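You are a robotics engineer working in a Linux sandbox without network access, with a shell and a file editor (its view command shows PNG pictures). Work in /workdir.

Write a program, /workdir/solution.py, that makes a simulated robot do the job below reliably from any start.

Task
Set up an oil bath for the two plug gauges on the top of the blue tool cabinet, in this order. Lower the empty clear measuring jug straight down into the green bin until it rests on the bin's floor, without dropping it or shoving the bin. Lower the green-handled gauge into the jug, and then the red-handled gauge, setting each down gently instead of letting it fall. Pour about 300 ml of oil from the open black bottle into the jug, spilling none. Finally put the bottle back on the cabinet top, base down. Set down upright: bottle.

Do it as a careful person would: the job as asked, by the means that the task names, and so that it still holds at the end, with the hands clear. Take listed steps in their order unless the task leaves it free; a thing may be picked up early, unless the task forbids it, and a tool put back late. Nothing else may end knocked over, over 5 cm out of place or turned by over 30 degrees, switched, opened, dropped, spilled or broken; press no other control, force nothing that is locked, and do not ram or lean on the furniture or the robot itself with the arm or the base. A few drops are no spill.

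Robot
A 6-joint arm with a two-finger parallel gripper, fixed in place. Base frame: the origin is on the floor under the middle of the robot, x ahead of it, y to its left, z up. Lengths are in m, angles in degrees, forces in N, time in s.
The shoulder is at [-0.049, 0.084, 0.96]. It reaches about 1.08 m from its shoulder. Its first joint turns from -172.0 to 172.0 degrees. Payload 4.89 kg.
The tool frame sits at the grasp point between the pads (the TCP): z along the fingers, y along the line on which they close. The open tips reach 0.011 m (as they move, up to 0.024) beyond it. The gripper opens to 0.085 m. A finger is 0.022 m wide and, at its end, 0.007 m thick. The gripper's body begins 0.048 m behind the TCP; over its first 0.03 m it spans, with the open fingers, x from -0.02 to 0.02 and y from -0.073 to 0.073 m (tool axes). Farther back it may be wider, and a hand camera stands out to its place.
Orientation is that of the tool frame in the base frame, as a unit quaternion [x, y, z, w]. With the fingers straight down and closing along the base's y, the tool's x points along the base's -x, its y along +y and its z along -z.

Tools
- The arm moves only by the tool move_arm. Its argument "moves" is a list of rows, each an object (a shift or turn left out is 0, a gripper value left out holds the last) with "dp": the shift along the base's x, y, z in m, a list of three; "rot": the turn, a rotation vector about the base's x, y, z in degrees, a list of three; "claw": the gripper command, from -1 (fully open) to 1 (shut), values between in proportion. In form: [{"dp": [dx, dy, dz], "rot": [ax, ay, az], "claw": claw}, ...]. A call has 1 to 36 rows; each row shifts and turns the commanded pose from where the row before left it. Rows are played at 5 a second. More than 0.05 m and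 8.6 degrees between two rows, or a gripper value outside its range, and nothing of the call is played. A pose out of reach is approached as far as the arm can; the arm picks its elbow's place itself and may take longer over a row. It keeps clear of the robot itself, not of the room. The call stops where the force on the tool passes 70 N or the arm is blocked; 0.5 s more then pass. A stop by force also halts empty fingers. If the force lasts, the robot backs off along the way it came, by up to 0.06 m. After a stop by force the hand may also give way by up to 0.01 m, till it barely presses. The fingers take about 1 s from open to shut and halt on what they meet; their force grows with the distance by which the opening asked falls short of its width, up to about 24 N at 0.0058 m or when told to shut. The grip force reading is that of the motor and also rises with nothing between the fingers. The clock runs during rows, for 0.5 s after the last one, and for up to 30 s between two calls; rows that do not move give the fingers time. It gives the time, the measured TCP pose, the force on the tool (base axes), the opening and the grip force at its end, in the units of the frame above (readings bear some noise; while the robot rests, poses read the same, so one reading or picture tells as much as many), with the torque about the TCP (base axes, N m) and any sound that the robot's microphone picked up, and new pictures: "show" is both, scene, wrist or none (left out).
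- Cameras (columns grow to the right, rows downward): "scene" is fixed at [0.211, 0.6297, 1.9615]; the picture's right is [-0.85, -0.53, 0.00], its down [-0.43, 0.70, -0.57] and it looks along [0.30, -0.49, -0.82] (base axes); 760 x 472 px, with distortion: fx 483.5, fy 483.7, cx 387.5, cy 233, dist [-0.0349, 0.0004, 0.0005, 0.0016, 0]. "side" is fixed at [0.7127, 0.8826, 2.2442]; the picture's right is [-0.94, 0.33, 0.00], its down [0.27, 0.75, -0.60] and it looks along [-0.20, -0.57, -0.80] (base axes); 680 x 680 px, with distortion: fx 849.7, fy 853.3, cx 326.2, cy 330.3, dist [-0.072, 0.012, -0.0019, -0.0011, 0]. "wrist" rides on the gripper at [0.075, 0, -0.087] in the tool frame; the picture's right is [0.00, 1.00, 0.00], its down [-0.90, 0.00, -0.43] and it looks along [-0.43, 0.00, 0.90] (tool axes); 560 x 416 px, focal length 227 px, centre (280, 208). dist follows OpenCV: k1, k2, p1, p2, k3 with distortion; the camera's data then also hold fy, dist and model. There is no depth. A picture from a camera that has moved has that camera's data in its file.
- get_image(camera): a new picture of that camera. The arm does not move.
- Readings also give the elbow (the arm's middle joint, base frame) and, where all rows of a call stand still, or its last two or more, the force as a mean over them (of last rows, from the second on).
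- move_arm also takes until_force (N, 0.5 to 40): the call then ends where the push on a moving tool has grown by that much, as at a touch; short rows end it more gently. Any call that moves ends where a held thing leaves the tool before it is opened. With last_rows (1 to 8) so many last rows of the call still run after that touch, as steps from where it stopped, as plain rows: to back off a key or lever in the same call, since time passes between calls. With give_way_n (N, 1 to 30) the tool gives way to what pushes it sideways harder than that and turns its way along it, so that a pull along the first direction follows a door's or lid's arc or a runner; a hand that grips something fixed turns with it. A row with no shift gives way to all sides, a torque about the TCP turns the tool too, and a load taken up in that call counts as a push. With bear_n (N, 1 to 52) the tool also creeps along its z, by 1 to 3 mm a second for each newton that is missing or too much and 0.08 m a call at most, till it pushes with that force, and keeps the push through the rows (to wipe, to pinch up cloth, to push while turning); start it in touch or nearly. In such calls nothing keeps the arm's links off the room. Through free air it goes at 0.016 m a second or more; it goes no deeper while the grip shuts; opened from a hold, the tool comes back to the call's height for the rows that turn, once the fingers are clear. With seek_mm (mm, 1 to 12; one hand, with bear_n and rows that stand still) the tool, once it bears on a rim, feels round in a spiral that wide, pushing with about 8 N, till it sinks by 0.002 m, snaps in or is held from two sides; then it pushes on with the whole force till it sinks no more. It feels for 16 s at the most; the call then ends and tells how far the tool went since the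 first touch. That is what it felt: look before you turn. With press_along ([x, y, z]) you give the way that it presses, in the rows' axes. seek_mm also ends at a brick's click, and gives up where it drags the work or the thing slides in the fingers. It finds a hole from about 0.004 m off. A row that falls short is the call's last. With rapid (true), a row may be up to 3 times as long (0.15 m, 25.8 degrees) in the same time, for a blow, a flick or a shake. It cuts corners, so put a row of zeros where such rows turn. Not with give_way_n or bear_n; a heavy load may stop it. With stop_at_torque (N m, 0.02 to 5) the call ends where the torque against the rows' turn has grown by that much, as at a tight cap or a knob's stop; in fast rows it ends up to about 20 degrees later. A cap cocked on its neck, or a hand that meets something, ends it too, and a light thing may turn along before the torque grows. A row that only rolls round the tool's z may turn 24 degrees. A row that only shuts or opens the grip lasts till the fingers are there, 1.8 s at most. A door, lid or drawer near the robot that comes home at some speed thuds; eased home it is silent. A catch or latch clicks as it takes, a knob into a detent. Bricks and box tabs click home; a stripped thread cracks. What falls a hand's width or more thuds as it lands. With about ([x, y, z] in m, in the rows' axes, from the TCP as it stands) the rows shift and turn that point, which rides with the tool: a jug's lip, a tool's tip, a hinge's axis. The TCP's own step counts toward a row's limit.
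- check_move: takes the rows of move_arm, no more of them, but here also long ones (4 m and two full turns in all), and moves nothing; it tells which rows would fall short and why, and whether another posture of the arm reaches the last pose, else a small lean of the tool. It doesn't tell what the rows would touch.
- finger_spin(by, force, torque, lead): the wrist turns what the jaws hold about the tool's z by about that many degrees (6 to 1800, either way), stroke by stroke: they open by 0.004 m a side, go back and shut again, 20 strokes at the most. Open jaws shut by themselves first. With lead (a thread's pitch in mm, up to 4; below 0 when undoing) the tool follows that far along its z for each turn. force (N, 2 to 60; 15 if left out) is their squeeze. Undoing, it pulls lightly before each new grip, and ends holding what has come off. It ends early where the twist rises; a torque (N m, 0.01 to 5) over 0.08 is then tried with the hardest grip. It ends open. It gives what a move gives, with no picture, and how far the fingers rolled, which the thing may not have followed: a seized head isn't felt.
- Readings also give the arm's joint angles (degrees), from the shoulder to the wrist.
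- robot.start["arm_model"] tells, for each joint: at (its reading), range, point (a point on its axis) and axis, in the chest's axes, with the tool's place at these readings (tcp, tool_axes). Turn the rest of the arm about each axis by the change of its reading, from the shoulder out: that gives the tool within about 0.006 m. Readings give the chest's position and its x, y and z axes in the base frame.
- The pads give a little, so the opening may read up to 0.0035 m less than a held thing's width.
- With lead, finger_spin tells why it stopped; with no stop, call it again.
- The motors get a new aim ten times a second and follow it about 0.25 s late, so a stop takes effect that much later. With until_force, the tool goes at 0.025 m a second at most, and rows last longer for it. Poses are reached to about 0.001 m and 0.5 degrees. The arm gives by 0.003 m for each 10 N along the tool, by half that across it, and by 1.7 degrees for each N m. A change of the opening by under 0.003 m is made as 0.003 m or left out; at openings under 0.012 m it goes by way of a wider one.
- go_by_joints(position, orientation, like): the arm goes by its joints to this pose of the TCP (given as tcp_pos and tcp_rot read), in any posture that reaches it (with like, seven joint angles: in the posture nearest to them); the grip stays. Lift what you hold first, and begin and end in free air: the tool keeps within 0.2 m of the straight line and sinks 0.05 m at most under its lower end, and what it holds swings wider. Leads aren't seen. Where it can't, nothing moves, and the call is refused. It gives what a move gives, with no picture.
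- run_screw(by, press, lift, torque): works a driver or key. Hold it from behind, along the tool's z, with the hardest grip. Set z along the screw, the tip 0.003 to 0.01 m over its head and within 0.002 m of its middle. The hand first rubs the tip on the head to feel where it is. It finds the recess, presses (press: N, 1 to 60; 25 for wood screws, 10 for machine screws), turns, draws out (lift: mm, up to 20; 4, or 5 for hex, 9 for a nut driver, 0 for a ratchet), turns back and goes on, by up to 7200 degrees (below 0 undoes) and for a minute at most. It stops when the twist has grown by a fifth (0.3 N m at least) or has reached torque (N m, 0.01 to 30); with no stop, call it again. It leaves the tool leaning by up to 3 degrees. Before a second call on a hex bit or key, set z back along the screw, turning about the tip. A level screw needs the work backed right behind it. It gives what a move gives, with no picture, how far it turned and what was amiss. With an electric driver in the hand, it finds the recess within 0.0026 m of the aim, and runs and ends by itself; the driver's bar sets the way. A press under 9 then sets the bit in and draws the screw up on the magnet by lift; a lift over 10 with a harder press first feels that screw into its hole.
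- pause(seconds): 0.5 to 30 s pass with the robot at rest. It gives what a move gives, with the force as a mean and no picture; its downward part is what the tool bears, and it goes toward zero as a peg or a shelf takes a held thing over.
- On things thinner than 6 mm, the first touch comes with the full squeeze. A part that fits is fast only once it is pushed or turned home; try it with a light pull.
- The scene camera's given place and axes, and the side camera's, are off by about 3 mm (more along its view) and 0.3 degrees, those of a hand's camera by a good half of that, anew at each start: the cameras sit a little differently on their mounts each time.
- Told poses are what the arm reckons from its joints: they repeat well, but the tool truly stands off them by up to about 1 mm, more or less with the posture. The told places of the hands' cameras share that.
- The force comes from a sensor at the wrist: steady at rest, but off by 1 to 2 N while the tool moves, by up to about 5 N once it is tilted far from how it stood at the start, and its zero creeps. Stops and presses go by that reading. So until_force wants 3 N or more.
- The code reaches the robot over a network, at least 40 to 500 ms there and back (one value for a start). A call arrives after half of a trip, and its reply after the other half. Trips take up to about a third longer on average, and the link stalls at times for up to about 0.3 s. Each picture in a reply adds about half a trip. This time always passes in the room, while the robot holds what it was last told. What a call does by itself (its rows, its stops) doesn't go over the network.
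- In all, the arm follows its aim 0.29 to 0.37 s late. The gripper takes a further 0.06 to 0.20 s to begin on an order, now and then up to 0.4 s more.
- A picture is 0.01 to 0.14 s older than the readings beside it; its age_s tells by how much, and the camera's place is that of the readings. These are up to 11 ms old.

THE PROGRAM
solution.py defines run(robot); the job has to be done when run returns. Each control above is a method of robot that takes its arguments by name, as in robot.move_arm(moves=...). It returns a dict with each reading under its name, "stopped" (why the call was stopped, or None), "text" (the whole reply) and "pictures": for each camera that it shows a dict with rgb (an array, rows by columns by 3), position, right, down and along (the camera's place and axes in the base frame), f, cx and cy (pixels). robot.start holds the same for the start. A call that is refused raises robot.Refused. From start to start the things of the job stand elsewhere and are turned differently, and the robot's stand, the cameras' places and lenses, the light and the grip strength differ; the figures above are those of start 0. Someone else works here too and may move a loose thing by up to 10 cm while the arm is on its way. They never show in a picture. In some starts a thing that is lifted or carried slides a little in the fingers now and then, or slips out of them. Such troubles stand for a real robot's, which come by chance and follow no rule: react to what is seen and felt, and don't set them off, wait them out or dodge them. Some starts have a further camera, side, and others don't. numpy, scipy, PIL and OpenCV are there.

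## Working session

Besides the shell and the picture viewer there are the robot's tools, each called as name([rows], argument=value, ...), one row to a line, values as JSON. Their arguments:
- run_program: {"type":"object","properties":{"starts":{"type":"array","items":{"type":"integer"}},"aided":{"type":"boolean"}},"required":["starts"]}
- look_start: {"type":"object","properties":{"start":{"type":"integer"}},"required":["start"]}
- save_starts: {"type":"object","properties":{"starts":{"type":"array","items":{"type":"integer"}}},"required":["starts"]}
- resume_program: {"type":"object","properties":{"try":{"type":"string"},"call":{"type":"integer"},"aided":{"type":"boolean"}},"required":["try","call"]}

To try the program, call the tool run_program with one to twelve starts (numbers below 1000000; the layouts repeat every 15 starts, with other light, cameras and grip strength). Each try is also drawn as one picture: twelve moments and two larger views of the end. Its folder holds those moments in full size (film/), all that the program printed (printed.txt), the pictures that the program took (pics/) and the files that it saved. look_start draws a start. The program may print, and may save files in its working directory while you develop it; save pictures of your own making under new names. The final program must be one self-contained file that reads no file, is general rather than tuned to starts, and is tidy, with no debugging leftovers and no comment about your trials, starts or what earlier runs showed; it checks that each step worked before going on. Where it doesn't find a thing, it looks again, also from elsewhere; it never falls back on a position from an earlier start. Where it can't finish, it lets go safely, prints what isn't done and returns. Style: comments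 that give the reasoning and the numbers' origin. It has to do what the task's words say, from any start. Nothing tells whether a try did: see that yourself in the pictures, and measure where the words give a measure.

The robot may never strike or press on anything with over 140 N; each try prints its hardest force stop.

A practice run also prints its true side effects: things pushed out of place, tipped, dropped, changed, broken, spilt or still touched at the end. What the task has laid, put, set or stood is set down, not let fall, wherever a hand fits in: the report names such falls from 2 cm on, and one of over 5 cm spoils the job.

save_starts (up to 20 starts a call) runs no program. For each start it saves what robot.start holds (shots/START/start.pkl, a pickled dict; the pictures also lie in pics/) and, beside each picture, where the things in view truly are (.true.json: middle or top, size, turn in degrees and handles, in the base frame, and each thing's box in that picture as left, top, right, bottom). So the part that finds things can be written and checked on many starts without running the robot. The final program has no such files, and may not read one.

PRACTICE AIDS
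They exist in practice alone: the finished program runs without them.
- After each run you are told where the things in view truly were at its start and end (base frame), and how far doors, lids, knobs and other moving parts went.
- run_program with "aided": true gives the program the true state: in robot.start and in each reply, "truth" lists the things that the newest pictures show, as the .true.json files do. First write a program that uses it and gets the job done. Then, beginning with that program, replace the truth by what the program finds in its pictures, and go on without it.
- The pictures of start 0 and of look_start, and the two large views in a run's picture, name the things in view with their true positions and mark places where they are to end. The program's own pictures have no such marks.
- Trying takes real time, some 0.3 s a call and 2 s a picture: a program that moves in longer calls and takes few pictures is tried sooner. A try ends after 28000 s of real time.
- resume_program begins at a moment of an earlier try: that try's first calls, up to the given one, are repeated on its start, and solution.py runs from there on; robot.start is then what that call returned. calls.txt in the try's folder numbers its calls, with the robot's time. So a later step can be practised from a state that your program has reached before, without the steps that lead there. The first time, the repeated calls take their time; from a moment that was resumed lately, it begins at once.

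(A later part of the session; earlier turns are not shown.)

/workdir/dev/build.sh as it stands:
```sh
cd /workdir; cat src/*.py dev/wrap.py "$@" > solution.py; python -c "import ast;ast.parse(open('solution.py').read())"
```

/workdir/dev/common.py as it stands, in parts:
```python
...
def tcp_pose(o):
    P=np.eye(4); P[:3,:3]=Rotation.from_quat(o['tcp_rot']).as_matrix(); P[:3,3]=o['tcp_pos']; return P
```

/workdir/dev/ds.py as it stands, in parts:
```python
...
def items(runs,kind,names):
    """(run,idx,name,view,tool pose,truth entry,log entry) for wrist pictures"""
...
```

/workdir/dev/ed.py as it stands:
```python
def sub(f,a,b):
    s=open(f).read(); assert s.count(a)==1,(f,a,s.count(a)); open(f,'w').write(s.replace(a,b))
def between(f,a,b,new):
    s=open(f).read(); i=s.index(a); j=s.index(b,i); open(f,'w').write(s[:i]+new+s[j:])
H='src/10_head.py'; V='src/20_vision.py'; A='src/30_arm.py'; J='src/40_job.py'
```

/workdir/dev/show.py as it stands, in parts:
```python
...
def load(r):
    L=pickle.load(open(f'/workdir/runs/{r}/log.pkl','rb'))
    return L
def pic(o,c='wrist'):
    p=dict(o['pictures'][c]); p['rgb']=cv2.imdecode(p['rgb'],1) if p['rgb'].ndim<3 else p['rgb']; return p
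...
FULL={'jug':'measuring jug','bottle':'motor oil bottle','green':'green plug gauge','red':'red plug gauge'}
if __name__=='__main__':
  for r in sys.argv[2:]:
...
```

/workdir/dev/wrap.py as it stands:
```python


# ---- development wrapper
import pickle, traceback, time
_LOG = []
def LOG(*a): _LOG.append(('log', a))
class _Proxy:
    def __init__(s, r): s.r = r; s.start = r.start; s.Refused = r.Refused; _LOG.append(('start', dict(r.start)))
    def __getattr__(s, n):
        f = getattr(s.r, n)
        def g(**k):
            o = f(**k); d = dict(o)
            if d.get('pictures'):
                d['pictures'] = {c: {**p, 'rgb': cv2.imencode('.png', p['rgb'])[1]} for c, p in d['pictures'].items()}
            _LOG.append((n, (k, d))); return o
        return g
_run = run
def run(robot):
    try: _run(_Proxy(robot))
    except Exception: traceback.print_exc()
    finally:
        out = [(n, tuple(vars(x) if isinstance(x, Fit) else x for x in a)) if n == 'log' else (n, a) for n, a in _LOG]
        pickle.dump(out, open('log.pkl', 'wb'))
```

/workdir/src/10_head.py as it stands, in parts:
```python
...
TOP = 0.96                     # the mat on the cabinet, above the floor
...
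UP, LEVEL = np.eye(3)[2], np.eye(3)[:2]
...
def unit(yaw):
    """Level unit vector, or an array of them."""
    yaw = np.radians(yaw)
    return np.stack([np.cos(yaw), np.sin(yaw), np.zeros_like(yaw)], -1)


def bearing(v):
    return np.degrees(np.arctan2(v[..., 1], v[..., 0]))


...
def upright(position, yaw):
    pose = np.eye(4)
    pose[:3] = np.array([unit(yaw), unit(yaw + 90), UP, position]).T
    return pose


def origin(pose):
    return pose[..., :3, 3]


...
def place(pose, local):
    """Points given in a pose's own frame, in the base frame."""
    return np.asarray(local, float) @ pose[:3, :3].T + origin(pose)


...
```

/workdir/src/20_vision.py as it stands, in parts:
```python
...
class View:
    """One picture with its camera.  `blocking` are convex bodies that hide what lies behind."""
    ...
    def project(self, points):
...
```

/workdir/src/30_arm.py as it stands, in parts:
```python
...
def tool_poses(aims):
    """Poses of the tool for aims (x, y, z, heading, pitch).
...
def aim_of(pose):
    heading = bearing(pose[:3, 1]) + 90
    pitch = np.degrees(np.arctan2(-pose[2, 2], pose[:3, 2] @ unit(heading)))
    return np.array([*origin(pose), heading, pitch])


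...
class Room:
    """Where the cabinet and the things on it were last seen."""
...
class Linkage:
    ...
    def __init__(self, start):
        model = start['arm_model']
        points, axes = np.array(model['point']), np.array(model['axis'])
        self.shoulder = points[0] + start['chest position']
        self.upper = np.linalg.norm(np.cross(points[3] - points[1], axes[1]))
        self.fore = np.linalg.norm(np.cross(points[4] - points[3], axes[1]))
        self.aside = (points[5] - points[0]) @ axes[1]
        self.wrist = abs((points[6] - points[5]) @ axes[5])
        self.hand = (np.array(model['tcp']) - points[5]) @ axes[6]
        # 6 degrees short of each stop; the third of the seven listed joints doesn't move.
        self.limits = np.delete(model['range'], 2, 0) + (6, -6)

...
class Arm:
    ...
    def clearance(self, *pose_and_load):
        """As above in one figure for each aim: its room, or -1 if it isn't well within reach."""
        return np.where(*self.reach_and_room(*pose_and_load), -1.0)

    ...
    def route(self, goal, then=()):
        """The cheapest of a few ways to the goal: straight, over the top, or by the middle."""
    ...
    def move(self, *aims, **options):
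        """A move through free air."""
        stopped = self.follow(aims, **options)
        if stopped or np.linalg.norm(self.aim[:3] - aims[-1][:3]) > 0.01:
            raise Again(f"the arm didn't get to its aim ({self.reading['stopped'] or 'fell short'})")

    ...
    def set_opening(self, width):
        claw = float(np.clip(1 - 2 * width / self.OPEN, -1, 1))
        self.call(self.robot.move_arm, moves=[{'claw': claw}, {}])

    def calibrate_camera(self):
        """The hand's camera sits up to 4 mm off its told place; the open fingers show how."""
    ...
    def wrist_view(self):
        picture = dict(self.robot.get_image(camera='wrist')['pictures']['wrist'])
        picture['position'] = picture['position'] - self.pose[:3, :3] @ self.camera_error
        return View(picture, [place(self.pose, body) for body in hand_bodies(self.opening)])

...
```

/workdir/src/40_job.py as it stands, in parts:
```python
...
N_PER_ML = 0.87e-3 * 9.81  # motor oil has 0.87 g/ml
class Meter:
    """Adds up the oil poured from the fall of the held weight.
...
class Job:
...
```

run_program(starts=[4], aided=true)

```text
start 4: the program ran to its end; ended at 199 s after 153 calls; force stops 0; side effects: none; picture: runs/017_start4/film.png
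truly, at the start (base frame, m): measuring jug middle [0.474, 0.375, 1.032], turned 110.0 degrees; parts bin middle [0.65, -0.129, 1.022], turned 84.0 degrees; green plug gauge middle [0.804, 0.239, 1.008], turned 3.0 degrees; red plug gauge middle [0.789, 0.37, 1.008], turned -128.0 degrees; motor oil bottle middle [0.471, 0.182, 1.071], turned 13.0 degrees; tool cabinet top top [0.618, 0.12, 0.96], turned -90.0 degrees; box of panel pins middle [0.462, -0.441, 1.398], turned -85.0 degrees
truly, at the end (base frame, m): measuring jug middle [0.474, 0.375, 1.032], turned 110.0 degrees; parts bin middle [0.65, -0.129, 1.022], turned 84.0 degrees; green plug gauge middle [0.804, 0.239, 1.008], turned 3.0 degrees; red plug gauge middle [0.789, 0.37, 1.008], turned -128.0 degrees; motor oil bottle middle [0.475, 0.182, 1.071], turned 15.0 degrees; tool cabinet top top [0.618, 0.12, 0.96], turned -90.0 degrees; rubber stamp middle [0.658, 0.3, 0.999], turned -90.0 degrees; ink pad middle [0.658, 0.16, 0.968], turned -90.0 degrees
truly, parts that move: top tool cabinet drawer slides from 0 (shut) to 375 (open) mm: 0 at the start, 0 to 0 on the way, 0 at the end; second tool cabinet drawer slides from 0 (shut) to 375 (open) mm: 0 at the start, 0 to 0 on the way, 0 at the end; third tool cabinet drawer slides from 0 (shut) to 375 (open) mm: 0 at the start, 0 to 0 on the way, 0 at the end
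before [-3.21  1.47 -6.82] -1.0254 20.2
before [-3.05  1.6  -6.33] -1.0242 20.2
before [-3.4   1.64 -6.9 ] -1.0021 20.3
before [-3.03  1.2  -6.26] -1.0131 20.1
after [-2.46  2.35 -3.39] -0.5782 20.0
after [-2.35  2.33 -3.68] -0.5849 20.0
after [-2.54  2.73 -3.69] -0.5815 20.0
after [-2.6   2.46 -3.31] -0.5715 20.2
295.2806780885315
```

```bash
cd /workdir; python dev/show.py ml 017_start4 | tail -8; ls runs/017_start4/pics | tail -3; cat dev/tq.py; python - <<'E'
import cv2,glob,numpy as np
f=sorted(glob.glob('runs/017_start4/pics/*wrist.png'))[-2:]
cv2.imwrite('dev/m.png',np.hstack([cv2.resize(cv2.imread(x)[20:330,130:430],None,fx=2.6,fy=2.6,interpolation=cv2.INTER_CUBIC) for x in f]))
E
```

```text
84 111.3 meter 72.0 0.0 0.0 3
89 116.1 meter 76.0 0.0 0.0 3
94 120.8 meter 80.0 0.0 0.0 3
101 127.8 meter 84.0 67.9 3.7 5
107 134.7 meter 88.0 137.7 5.6 5
115 143.7 meter 92.0 217.5 4.6 7
121 150.6 meter 96.0 289.4 5.9 5
153 198.3 level 0.0345 0.5824 295.3
177_wrist.png
180_wrist.json
180_wrist.png
from show import *
np.set_printoptions(suppress=True)
L=load(sys.argv[1]); n=0
for i,(k,a) in enumerate(L):
    if k in('start','log'): continue
    n+=1; o=a[1]
    if int(sys.argv[2])<=n<=int(sys.argv[3]) and 'tcp_pos' in o and k!='check_move':
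        P=tcp_pose(o); x=[t for t in o.get('truth') or [] if t['name']==FULL['bottle']]
        print(n,k,len(a[0].get('moves',())),o['time_s'],np.round(aim_of(P),3),'F',np.round(np.array(o['ft_force']),1),'Ty %.2f'%(np.array(o['torque'])@P[:3,1]),o['grip_force'],x[0]['tilt'] if x else '')
```

View /workdir/dev/m.png

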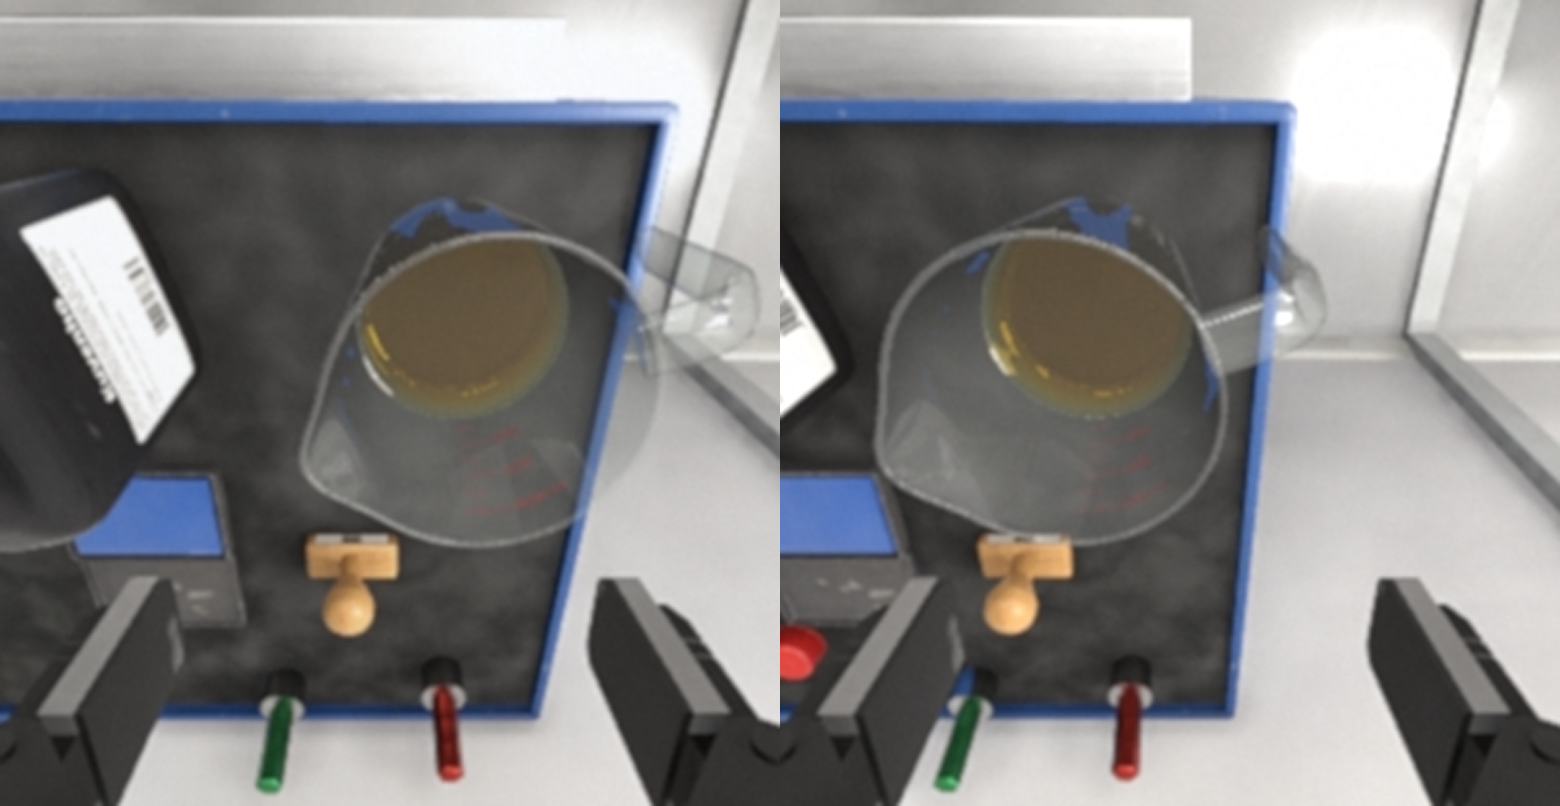

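```bash
cd /workdir; cat > dev/x10.py <<'E'

def _run(robot):
    job = Job(robot); arm = job.arm
    arm.set_opening(0.085); arm.calibrate_camera()
    job.room = arm.room = Room(upright((0.618, 0.12, TOP), 0)); job.things = job.room.things
    jug = job.things['jug'] = upright(np.array((0.474, 0.375, TOP)) - 0.015 * unit(110), 110)
    job.things['bottle'] = upright((0.475, 0.182, TOP), 15)
    for k, p in dict(green=(.804, .239), red=(.789, .37), stamp=(.658, .3)).items(): job.things[k] = upright((*p, TOP), 0)
    n = 0
    for heading in range(-180, 180, 30):
      for pitches in ((0, 10, 20), (50, 60)):
        done = False
        for pitch in pitches:
          for dist in (0.2, 0.24, 0.3):
            aim = np.array([0, 0, 0, heading, pitch], float)
            aim[:3] = place(jug, (0, 0, 0.06)) - place(tool_poses(aim), np.array((0.075, 0, -0.087)) + dist * np.array((-0.2, 0, 1)))
            if not done and arm.clearance([aim], arm.opening)[0] > 0.015:
                way = arm.route(aim)
                if way:
                    arm.move(*way); arm.wrist_view(); done = True; print('side', heading, pitch, dist)
E
bash dev/build.sh dev/x10.py
```

```text
(no output)
```

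resume_program(try="017_start4", call=153, aided=true)

```text
start 4: the program ran to its end; ended at 249 s after 42 calls; force stops 0; side effects: none; picture: runs/018_start4/film.png
truly, at the start (base frame, m): measuring jug middle [0.474, 0.375, 1.032], turned 110.0 degrees; parts bin middle [0.65, -0.129, 1.022], turned 84.0 degrees; green plug gauge middle [0.804, 0.239, 1.008], turned 3.0 degrees; red plug gauge middle [0.789, 0.37, 1.008], turned -128.0 degrees; motor oil bottle middle [0.471, 0.182, 1.071], turned 13.0 degrees; tool cabinet top top [0.618, 0.12, 0.96], turned -90.0 degrees; box of panel pins middle [0.462, -0.441, 1.398], turned -85.0 degrees
truly, at the end (base frame, m): measuring jug middle [0.474, 0.375, 1.032], turned 110.0 degrees; parts bin middle [0.65, -0.129, 1.022], turned 84.0 degrees; green plug gauge middle [0.804, 0.239, 1.008], turned 3.0 degrees; red plug gauge middle [0.789, 0.37, 1.008], turned -128.0 degrees; motor oil bottle middle [0.475, 0.182, 1.071], turned 15.0 degrees; tool cabinet top top [0.618, 0.12, 0.96], turned -90.0 degrees; rubber stamp middle [0.658, 0.3, 0.999], turned -90.0 degrees; ink pad middle [0.658, 0.16, 0.968], turned -90.0 degrees; top tool cabinet drawer middle [0.516, 0.12, 0.863], slid to 0.0 (shut 0.0, open 0.375); lid middle [0.758, 0.1, 0.971], turned -90.0 degrees; second tool cabinet drawer middle [0.516, 0.12, 0.755], slid to 0.0 (shut 0.0, open 0.375)
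truly, parts that move: top tool cabinet drawer slides from 0 (shut) to 375 (open) mm: 0 at the start, 0 to 0 on the way, 0 at the end; second tool cabinet drawer slides from 0 (shut) to 375 (open) mm: 0 at the start, 0 to 0 on the way, 0 at the end; third tool cabinet drawer slides from 0 (shut) to 375 (open) mm: 0 at the start, 0 to 0 on the way, 0 at the end
side -180 50 0.2
side -150 60 0.2
side -120 50 0.2
side -90 50 0.24
side -60 20 0.2
side -60 50 0.24
side -30 50 0.24
side 0 10 0.2
side 0 50 0.2
side 60 60 0.3
side 90 50 0.3
side 120 60 0.3
side 150 50 0.2
```

```bash
cd /workdir; cat > dev/t18.py <<'E'
from show import *
L=load('018_start4'); P=[pic(a[1]) for k,a in L if k=='get_image'][1:]
ims=[cv2.resize(p['rgb'][40:290,155:405,::-1],None,fx=2,fy=2,interpolation=cv2.INTER_CUBIC) for p in [P[i] for i in (0,4,7,8,5,12)]]
cv2.imwrite('dev/m.png',np.vstack([np.hstack(ims[:3]),np.hstack(ims[3:])]))
E
python dev/t18.py
```

```text
(no output)
```

View /workdir/dev/m.png

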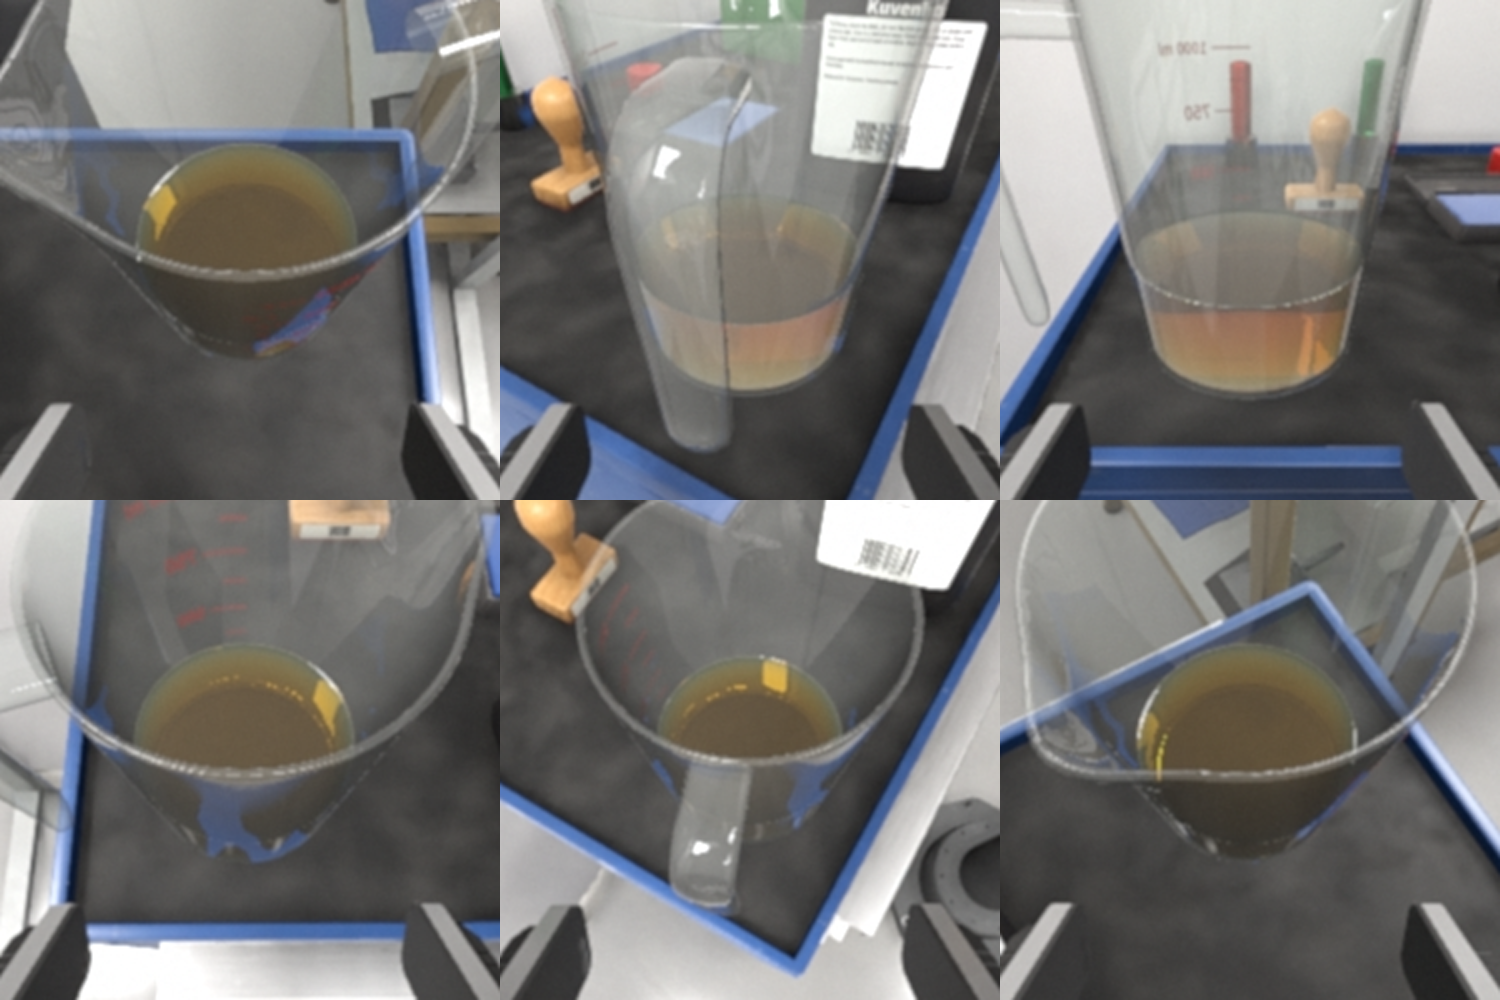

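```bash
cd /workdir; cat > dev/t19.py <<'E'
from show import *
L=load('018_start4'); O=[a[1] for k,a in L if k=='get_image']; ce=[a[1] for k,a in L if k=='log' and a[0]=='camera'][0]
jug=upright(np.array((0.474, 0.375, TOP)) - 0.015 * unit(110), 110)
out=[]
for i,a0 in ((8,10),(9,10),(8,180),(5,125)):
    p=pic(O[i]); p['position']=np.array(p['position'])-tcp_pose(O[i])[:3,:3]@ce; v=View(p)
    zs=np.arange(.145,-.001,-.0002); an=a0+np.arange(35,-35,-.25)
    r=(.045+.085*(zs-.004))
    pts=origin(jug)+unit(an)[None]*r[:,None,None]+zs[:,None,None]*UP
    im=cv2.remap(p['rgb'],v.project(pts),None,cv2.INTER_CUBIC)[...,::-1].copy()
    im=np.clip((im.astype(float)-40)*1.6,0,255).astype(np.uint8)
    for z in range(0,146,10):
        y=int((.145-z/1e3)/.0002); cv2.line(im,(0,y),(15,y),(255,255,0),1); cv2.putText(im,str(z),(17,y+4),0,.4,(255,255,0),1)
    out.append(im)
cv2.imwrite('dev/m.png',np.hstack(out))
E
python dev/t19.py
```

```text
Traceback (most recent call last):
  File "/workdir/dev/t19.py", line 6, in <module>
    p=pic(O[i]); p['position']=np.array(p['position'])-tcp_pose(O[i])[:3,:3]@ce; v=View(p)
                                                       ~~~~~~~~^^^^^^
  File "/workdir/dev/common.py", line 29, in tcp_pose
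    P=np.eye(4); P[:3,:3]=Rotation.from_quat(o['tcp_rot']).as_matrix(); P[:3,3]=o['tcp_pos']; return P
                                             ~^^^^^^^^^^^
KeyError: 'tcp_rot'
```

View /workdir/dev/m.png

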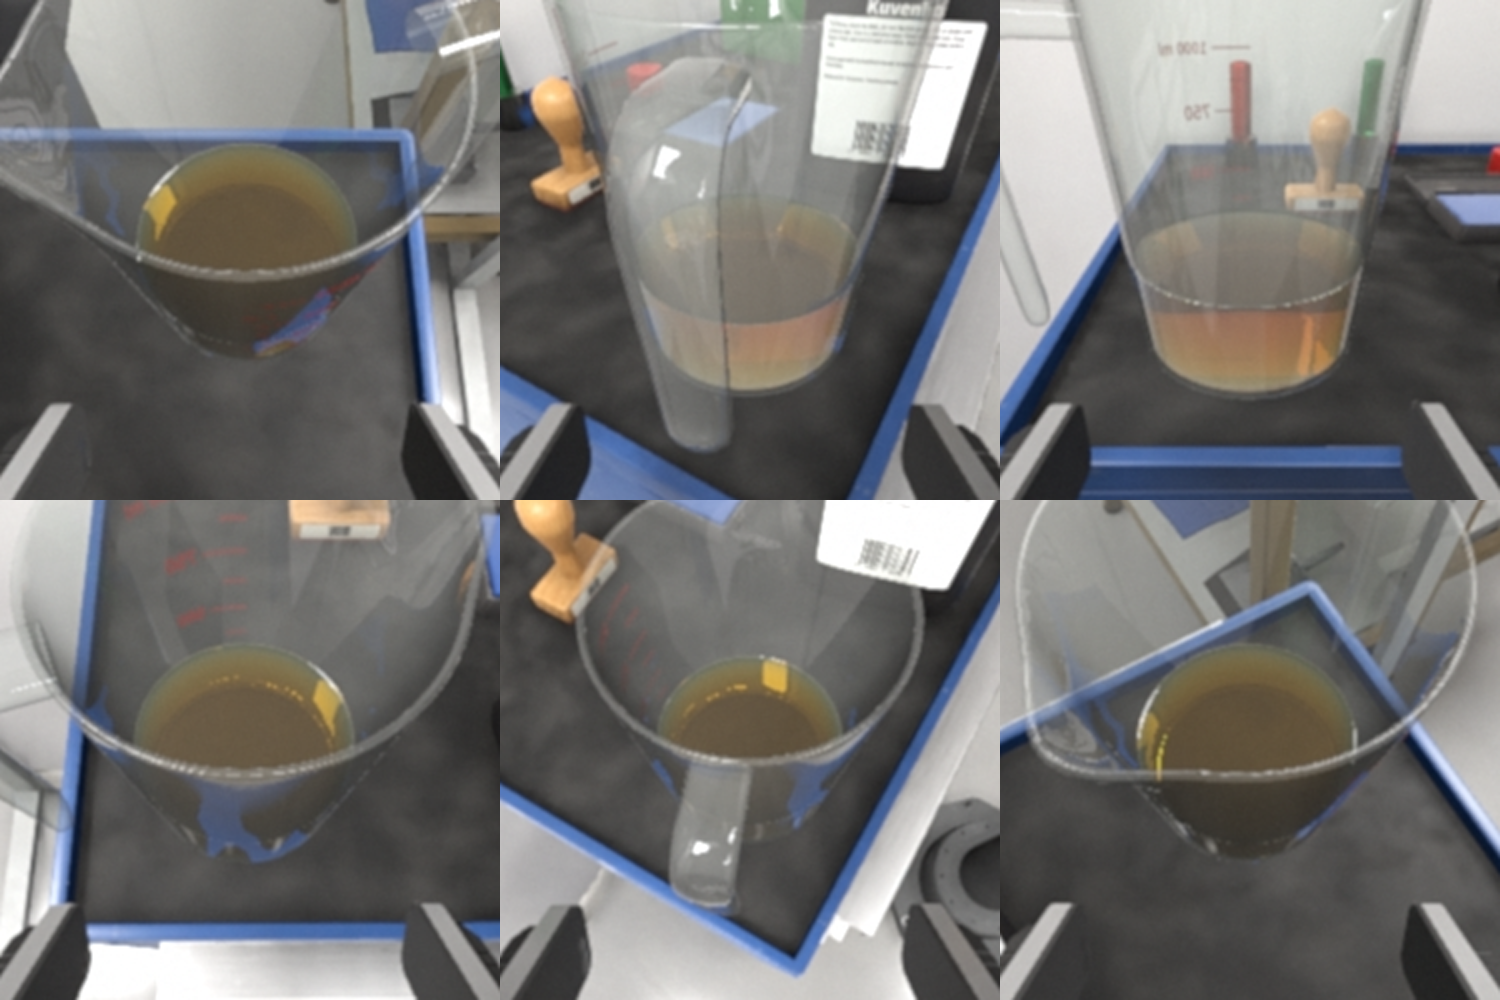

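```bash
cd /workdir; sed -i "s/-tcp_pose(O\[i\])\[:3,:3\]@ce/-np.array([-.9*np.array(p['down'])-.43*np.array(p['along']),p['right'],-.43*np.array(p['down'])+.9*np.array(p['along'])]).T@ce/" dev/t19.py; python dev/t19.py
```

```text
(no output)
```

View /workdir/dev/m.png

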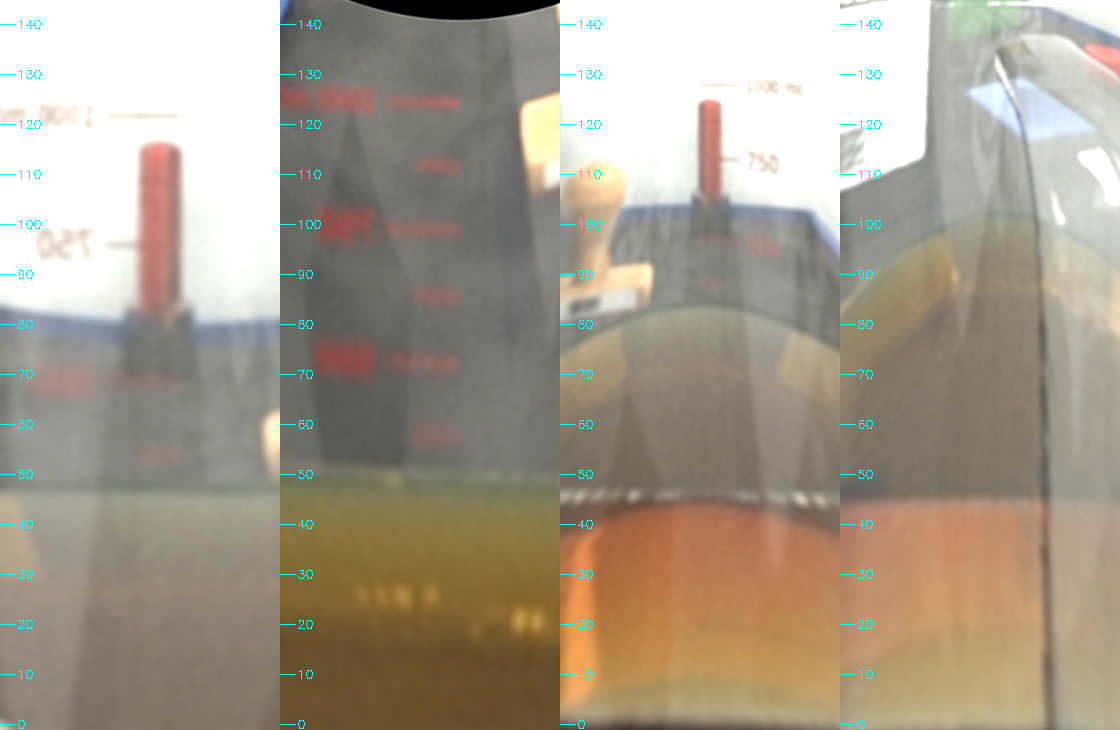

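```bash
cd /workdir; cat > dev/t20.py <<'E'
from show import *
for r in sys.argv[1:]:
    L=load(r); print(r); rest=[]; on=False
    for k,a in L:
        if k in('log','start','check_move','get_image'):
            if k=='log' and a[0]=='meter' and a[2]>0: print('   meter',np.round(a[1:],1))
            continue
        o=a[1]; P=tcp_pose(o); aim=aim_of(P)
        if k=='pause': rest.append((o['time_s'],o['mean force'][2]/N_PER_ML,a[0]['seconds'],o['ft_force'][2]/N_PER_ML))
        else:
            if rest and rest[-1][1]-rest[0][1]>4 or rest and rest[0][2]>1: 
                t,m,_,f=np.array(rest).T; print('  move ends %.2f (%.2f after last)'%(last,last-prev),'F0 %.0f'%(f0-m[0]),np.round(t-last,2),np.round(m-m[0],1),np.round(f-m[0]))
            if rest: prev=rest[-1][0]
            rest=[]; last=o['time_s']; f0=o['ft_force'][2]/N_PER_ML
            if abs(o['opening']-.057)<.004 and abs(aim[4]-20)<8:
                T=P[:3,:3].T; print('  up z %.3f p %.1f Ts %.3f Fz %.1f'%(aim[2],aim[4],(T@o['torque'])[1]+.142*(T@o['ft_force'])[0],o['ft_force'][2]))
E
python dev/t20.py 017_start4 015_start4 014_start0 014_start1 | cut -c1-210
```

```text
017_start4
  up z 1.060 p 19.8 Ts -0.047 Fz 0.0
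  up z 1.101 p 20.3 Ts -1.001 Fz -6.6
  up z 1.104 p 20.4 Ts -1.027 Fz -6.7
  up z 1.100 p 20.2 Ts -1.031 Fz -6.3
  up z 1.104 p 20.4 Ts -1.015 Fz -6.9
  up z 1.100 p 20.1 Ts -1.009 Fz -6.3
  up z 1.239 p 20.3 Ts -1.019 Fz -5.8
  up z 1.230 p 21.8 Ts -1.033 Fz -6.2
  move ends 112.70 (1.40 after last) F0 26 [1.1 2.3 3.4] [0.  1.2 4.7] [ 2. 14. 37.]
   meter [84.  67.9  3.7  5. ]
  move ends 122.20 (1.40 after last) F0 -18 [1.2 2.3 3.4 4.5 5.6] [ 0.  22.3 37.5 41.  45.7] [ 6. 53. 41. 53. 76.]
   meter [ 88.  137.7   5.6   5. ]
  move ends 129.10 (1.30 after last) F0 9 [1.1 2.2 3.3 4.5 5.6] [ 0.  17.6 34.  42.2 46.9] [ 9. 21. 56. 45. 33.]
   meter [ 92.  217.5   4.6   7. ]
  move ends 135.90 (1.20 after last) F0 -22 [1.1 2.2 3.3 4.4 5.5 6.7 7.8] [ 0.  21.1 30.5 38.7 46.9 52.7 57.4] [25. 25. 48. 36. 36. 60. 48.]
   meter [ 96.  289.4   5.9   5. ]
  move ends 144.90 (1.20 after last) F0 -48 [1.1 2.3 3.5 4.6 5.7] [ 0.  18.7 36.3 39.8 49.2] [11. 46. 34. 34. 57.]
  move ends 152.10 (1.50 after last) F0 -21 [2.6] [0.] [14.]
  up z 1.229 p 20.3 Ts -0.585 Fz -3.6
  up z 1.232 p 20.0 Ts -0.586 Fz -3.4
  up z 1.228 p 20.0 Ts -0.576 Fz -3.8
  up z 1.232 p 20.0 Ts -0.576 Fz -3.7
  up z 1.228 p 20.2 Ts -0.564 Fz -3.5
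  up z 1.111 p 19.9 Ts -0.544 Fz -3.2
  up z 1.114 p 18.9 Ts -0.556 Fz -3.6
  up z 1.088 p 19.0 Ts -0.566 Fz -3.9
  up z 1.083 p 20.0 Ts -0.549 Fz -3.2
  up z 1.060 p 19.8 Ts -0.521 Fz -2.8
015_start4
  up z 1.060 p 20.1 Ts -0.105 Fz -0.2
  up z 1.100 p 20.2 Ts -0.990 Fz -7.2
  up z 1.243 p 20.2 Ts -0.947 Fz -5.6
  up z 1.233 p 21.9 Ts -0.959 Fz -5.9
  move ends 275.60 (1.30 after last) F0 -2 [1.1 2.2 3.3] [0.  0.  5.9] [-14.  21.   9.]
   meter [80.  29.6  5.2  4. ]
  move ends 290.20 (1.50 after last) F0 -2 [1.1 2.2 3.6 4.7] [ 0.   8.2 16.4 21.1] [-26.   9.  33.  21.]
   meter [84.  97.7  5.9  5. ]
  move ends 296.10 (1.20 after last) F0 -36 [1.1 2.3 3.4 4.5 5.6] [ 0.  18.7 32.8 38.7 45.7] [11. 22. 34. 22. 46.]
   meter [ 88.  173.4   2.1   6. ]
  move ends 302.90 (1.20 after last) F0 -25 [1.1 2.2 3.4 4.5 5.6 6.7] [ 0.  26.9 37.5 45.7 51.6 50.4] [11. 22. 22. 57. 93. 69.]
   meter [ 92.  247.4   5.3   6. ]
  move ends 310.80 (1.20 after last) F0 -32 [1.1 2.3 3.4 4.5 5.6 6.7] [ 0.  23.4 32.8 43.4 50.4 55.1] [27. 27. 39. 50. 62. 74.]
   meter [ 94.6 290.5  11.2   3. ]
  move ends 318.50 (1.00 after last) F0 -19 [1.1 2.3 3.4] [ 0.  10.5 25.8] [16. 28. 40.]
  move ends 323.10 (1.20 after last) F0 13 [2.6] [0.] [1.]
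  up z 1.235 p 22.4 Ts -0.538 Fz -2.9
  up z 1.113 p 22.1 Ts -0.547 Fz -3.6
  up z 1.114 p 20.7 Ts -0.541 Fz -3.9
  up z 1.088 p 21.1 Ts -0.553 Fz -3.7
  up z 1.083 p 21.1 Ts -0.539 Fz -3.0
  up z 1.061 p 20.8 Ts -0.519 Fz -3.3
014_start0
  up z 1.060 p 20.1 Ts -0.019 Fz 3.8
  up z 1.100 p 19.9 Ts -1.139 Fz -4.3
  up z 1.242 p 19.9 Ts -1.001 Fz -5.8
  up z 1.231 p 19.9 Ts -1.023 Fz -5.3
   meter [72.  13.5  2.7  3. ]
  move ends 328.70 (2.40 after last) F0 -12 [1.5 3.  4.5] [0.  4.7 8.2] [ 0. 12. 12.]
   meter [76.  87.3  3.2  6. ]
  move ends 334.60 (1.40 after last) F0 -27 [1.5 3.  4.4 5.9 7.3 8.8] [ 0.  21.1 34.  43.4 51.6 52.7] [20. 32. 32. 43. 55. 43.]
   meter [ 80.  162.5   4.    5. ]
  move ends 344.90 (1.50 after last) F0 -23 [1.5 3.  4.4 5.9 7.3] [ 0.  25.8 38.7 45.7 50.4] [12. 23. 47. 35. 59.]
   meter [ 84.  232.9   5.7   5. ]
  move ends 353.70 (1.50 after last) F0 -33 [1.5 2.9 4.4 5.9 7.3] [ 0.  23.4 31.6 44.5 48. ] [ 2.  2. 49. 37. 61.]
   meter [ 87.4 285.9  10.1   3. ]
  move ends 362.50 (1.50 after last) F0 -90 [1.5 3.  4.4] [ 0.  16.4 29.3] [-8. 27. 62.]
  move ends 368.40 (1.50 after last) F0 -1 [2.9] [0.] [-1.]
  up z 1.231 p 24.7 Ts -0.516 Fz -2.3
  up z 1.111 p 24.4 Ts -0.655 Fz -1.0
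  up z 1.111 p 24.3 Ts -0.654 Fz -1.0
  up z 1.081 p 24.6 Ts -0.677 Fz -1.5
  up z 1.074 p 24.6 Ts -0.642 Fz -1.2
  up z 1.063 p 24.5 Ts -0.414 Fz -0.4
014_start1
  up z 1.060 p 20.0 Ts -0.162 Fz 0.8
  up z 1.100 p 20.2 Ts -1.225 Fz -6.1
  up z 1.243 p 20.0 Ts -1.158 Fz -6.1
  up z 1.231 p 19.8 Ts -1.145 Fz -5.4
   meter [80.  31.9  4.1  4. ]
  move ends 262.70 (1.60 after last) F0 4 [1.1 2.2 3.3 4.5] [ 0.  11.7 17.6 21.1] [ 4. 27. 15. 39.]
   meter [ 84.  110.3   5.3   6. ]
  move ends 268.50 (1.30 after last) F0 -74 [1.1 2.2 3.3 4.5 5.6 6.7] [ 0.  19.9 34.  43.4 50.4 55.1] [ 8. 20. 32. 32. 67. 55.]
   meter [ 88.  178.2   5.3   5. ]
  move ends 276.30 (1.10 after last) F0 -14 [1.1 2.3 3.4 4.5 5.6] [ 0.  19.9 34.  39.8 45.7] [-2. 33. 21. 45. 56.]
   meter [ 92.  262.4   4.6   7. ]
  move ends 283.00 (1.10 after last) F0 8 [1.2 2.3 3.4 4.5 5.6 6.8 7.9] [ 0.  22.3 35.2 43.4 49.2 57.4 59.8] [20. 32. 43. 43. 55. 43. 79.]
   meter [ 93.9 292.3   7.6   3. ]
  move ends 291.80 (0.90 after last) F0 -13 [1.1 2.2 3.4] [ 0.   8.2 17.6] [ -1. -13.  11.]
  move ends 296.30 (1.10 after last) F0 -27 [2.6] [0.] [-4.]
  up z 1.247 p 23.9 Ts -0.657 Fz -3.0
  up z 1.126 p 23.0 Ts -0.757 Fz -3.7
  up z 1.127 p 23.2 Ts -0.757 Fz -3.1
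  up z 1.095 p 23.3 Ts -0.744 Fz -2.8
  up z 1.091 p 28.0 Ts -0.719 Fz -2.8
  up z 1.067 p 28.0 Ts -0.696 Fz -2.3
```

```bash
cd /workdir; cat > dev/lev.py <<'E'
from show import *
def lastviews(r,k=2):
    L=load(r); ce=[a[1] for kk,a in L if kk=='log' and a[0]=='camera'][0]; out=[]; P=None; T={}
    for kk,a in L:
        if kk in('log','start'):
            if kk=='log' and a[0]=='sight' and a[1]=='jug': jug=max(a[2],a[3],key=lambda f:f['total'])['pose']
            continue
        if 'tcp_rot' in a[1]: P=tcp_pose(a[1])
        if kk=='get_image' and 'wrist' in a[1]['pictures']: out.append((a[1],P))
    res=[]
    for o,P in out[-k:]:
        p=pic(o); p['position']=np.array(p['position'])-P[:3,:3]@ce; res.append((p,View(p)))
    return res,jug
if __name__=='__main__':
  rows=[]
  for r in sys.argv[1:]:
    vs,jug=lastviews(r); out=[]
    for p,v in vs:
        a0=bearing(origin(jug)-v.eye)
        zs=np.arange(.09,-.001,-.0004); an=a0+np.arange(90,-90,-.6)
        rr=(.046+.085*(zs-.0025))
        pts=origin(jug)+unit(an)[None]*rr[:,None,None]+zs[:,None,None]*UP
        im=cv2.remap(p['rgb'],v.project(pts),None,cv2.INTER_CUBIC)[...,::-1].copy()
        im=np.clip((im.astype(float)-20)*1.5,0,255).astype(np.uint8)
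        for z in range(0,91,10):
            y=int((.09-z/1e3)/.0004); cv2.line(im,(0,y),(15,y),(255,255,0),1); cv2.putText(im,str(z),(17,y+4),0,.4,(255,255,0),1)
        c=v.project(place(jug,(0,0,.09))).astype(int); crop=cv2.getRectSubPix(p['rgb'],(170,170),tuple(map(float,c)))
        out+=[cv2.resize(crop[...,::-1],(im.shape[0],)*2,interpolation=cv2.INTER_CUBIC),im]
    rows.append(np.hstack(out))
  cv2.imwrite('dev/m.png',cv2.resize(np.vstack(rows),None,fx=1.3,fy=1.3))
E
python dev/lev.py 017_start4 015_start4
```

```text
(no output)
```

View /workdir/dev/m.png

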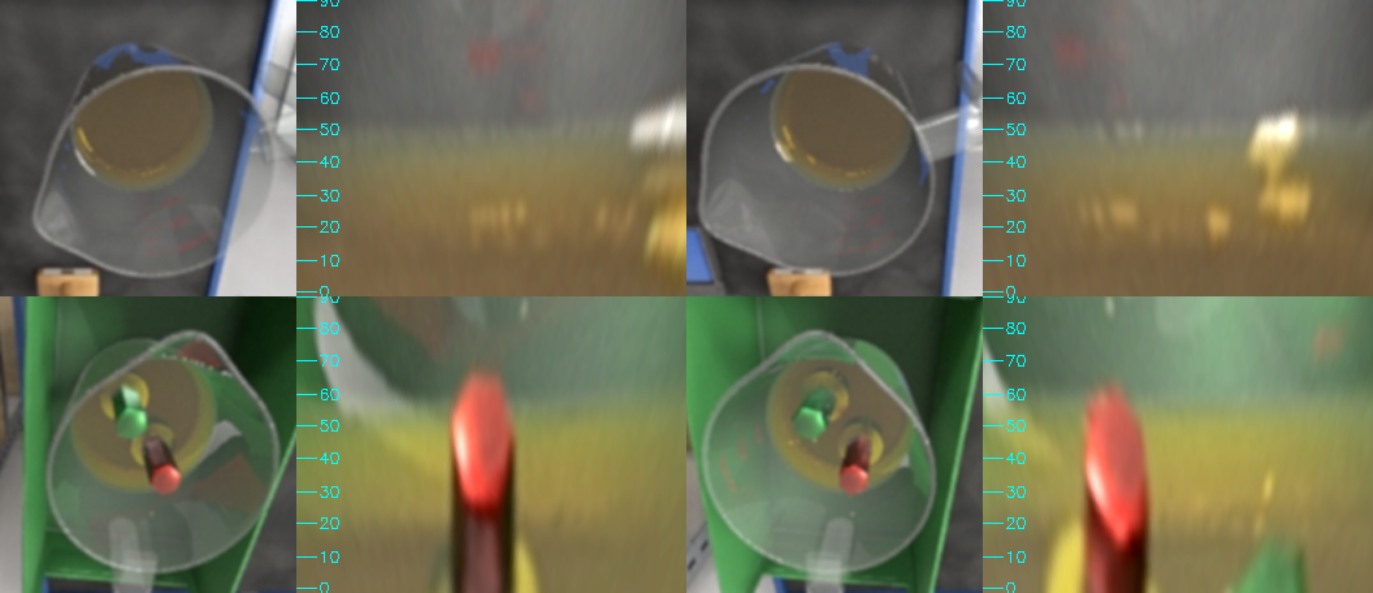

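```bash
cd /workdir; python - <<'E'
import sys; sys.path.insert(0,'dev')
from ed import *
between(J,"class Meter:","class Job:",'''class Meter:
    """Adds up the oil poured from the fall of the held weight.

    The sensor's error changes with each move but is steady at rest, so only changes within a rest
    are counted.  The flow jumps at each tilt and then dies away; that curve, fitted to the
    readings, gives what ran between the tilt and the first of them.
    """

    DECAY = 3.0  # the time in which the flow of this thick oil falls to 1/e

    def __init__(self):
        self.poured = self.flow = self.time = self.tilted_at = self.before = 0.0
        self.rest = []

    def tilted(self, reading):
        # A move's reading comes 0.5 s after its last row, which the arm follows 0.3 s late.
        self.tilted_at = reading['time_s'] - 0.4
        self.poured += self.flow * self.DECAY * (1 - np.exp((self.time - self.tilted_at) / self.DECAY))
        self.before, self.flow, self.rest = self.poured, 0.0, []

    def read(self, reading):
        self.time = reading['time_s'] - 0.5  # the middle of the second that the mean covers
        self.rest.append((np.exp((self.tilted_at - self.time) / self.DECAY),
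                          reading['mean force'][2] / N_PER_ML))
        if len(self.rest) < 3:
            return
        left, ml = np.array(self.rest).T
        # The readings scatter by 2 ml, which must not add up while nothing flows yet.
        if self.before or ml[-1] - ml[0] > 7:
            early, late = (max(-np.polyfit(left[part], ml[part], 1)[0], 0)
                           for part in (slice(3), slice(-3, None)))
            self.poured = self.before + early * (1 - left[0]) + ml[-1] - ml[0]
            self.flow = late * left[-1] / self.DECAY

    @property
    def promised(self):
        """What will have run out by the time that the bottle can be tilted back."""
        return self.poured + 1.1 * self.flow


''')
E
cat > dev/t21.py <<'E'
from show import *
for r in sys.argv[1:]:
    L=load(r); m=Meter(); out=[]
    for k,a in L:
        if k=='move_arm': m.tilted(a[1]); 
        if k=='pause' and a[0]['seconds']<1 and aim_of(tcp_pose(a[1]))[4]>40: m.read(a[1])
        if k=='log' and a[0]=='meter' and (a[2] or m.poured): out.append('%.0f/%.0f(%.1f)'%(a[2],m.poured,m.flow))
    print(r,*out,'%.0f'%m.poured)
E
python dev/t21.py 017_start4 015_start4 014_start0 014_start1 014_start4
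```

```text
017_start4 68/78(2.5) 138/153(3.7) 218/238(3.0) 289/316(3.8) 321
015_start4 30/33(3.3) 98/106(3.9) 173/188(1.6) 247/270(3.6) 291/317(7.2) 325
014_start0 14/16(1.6) 87/103(2.0) 163/193(2.4) 233/275(3.4) 286/336(5.9) 344
014_start1 32/35(2.7) 110/119(3.6) 178/193(3.6) 262/286(3.1) 292/319(5.0) 324
014_start4 45/50(3.3) 135/149(3.4) 209/231(2.9) 270/299(3.0) 293/322(3.7) 326
```

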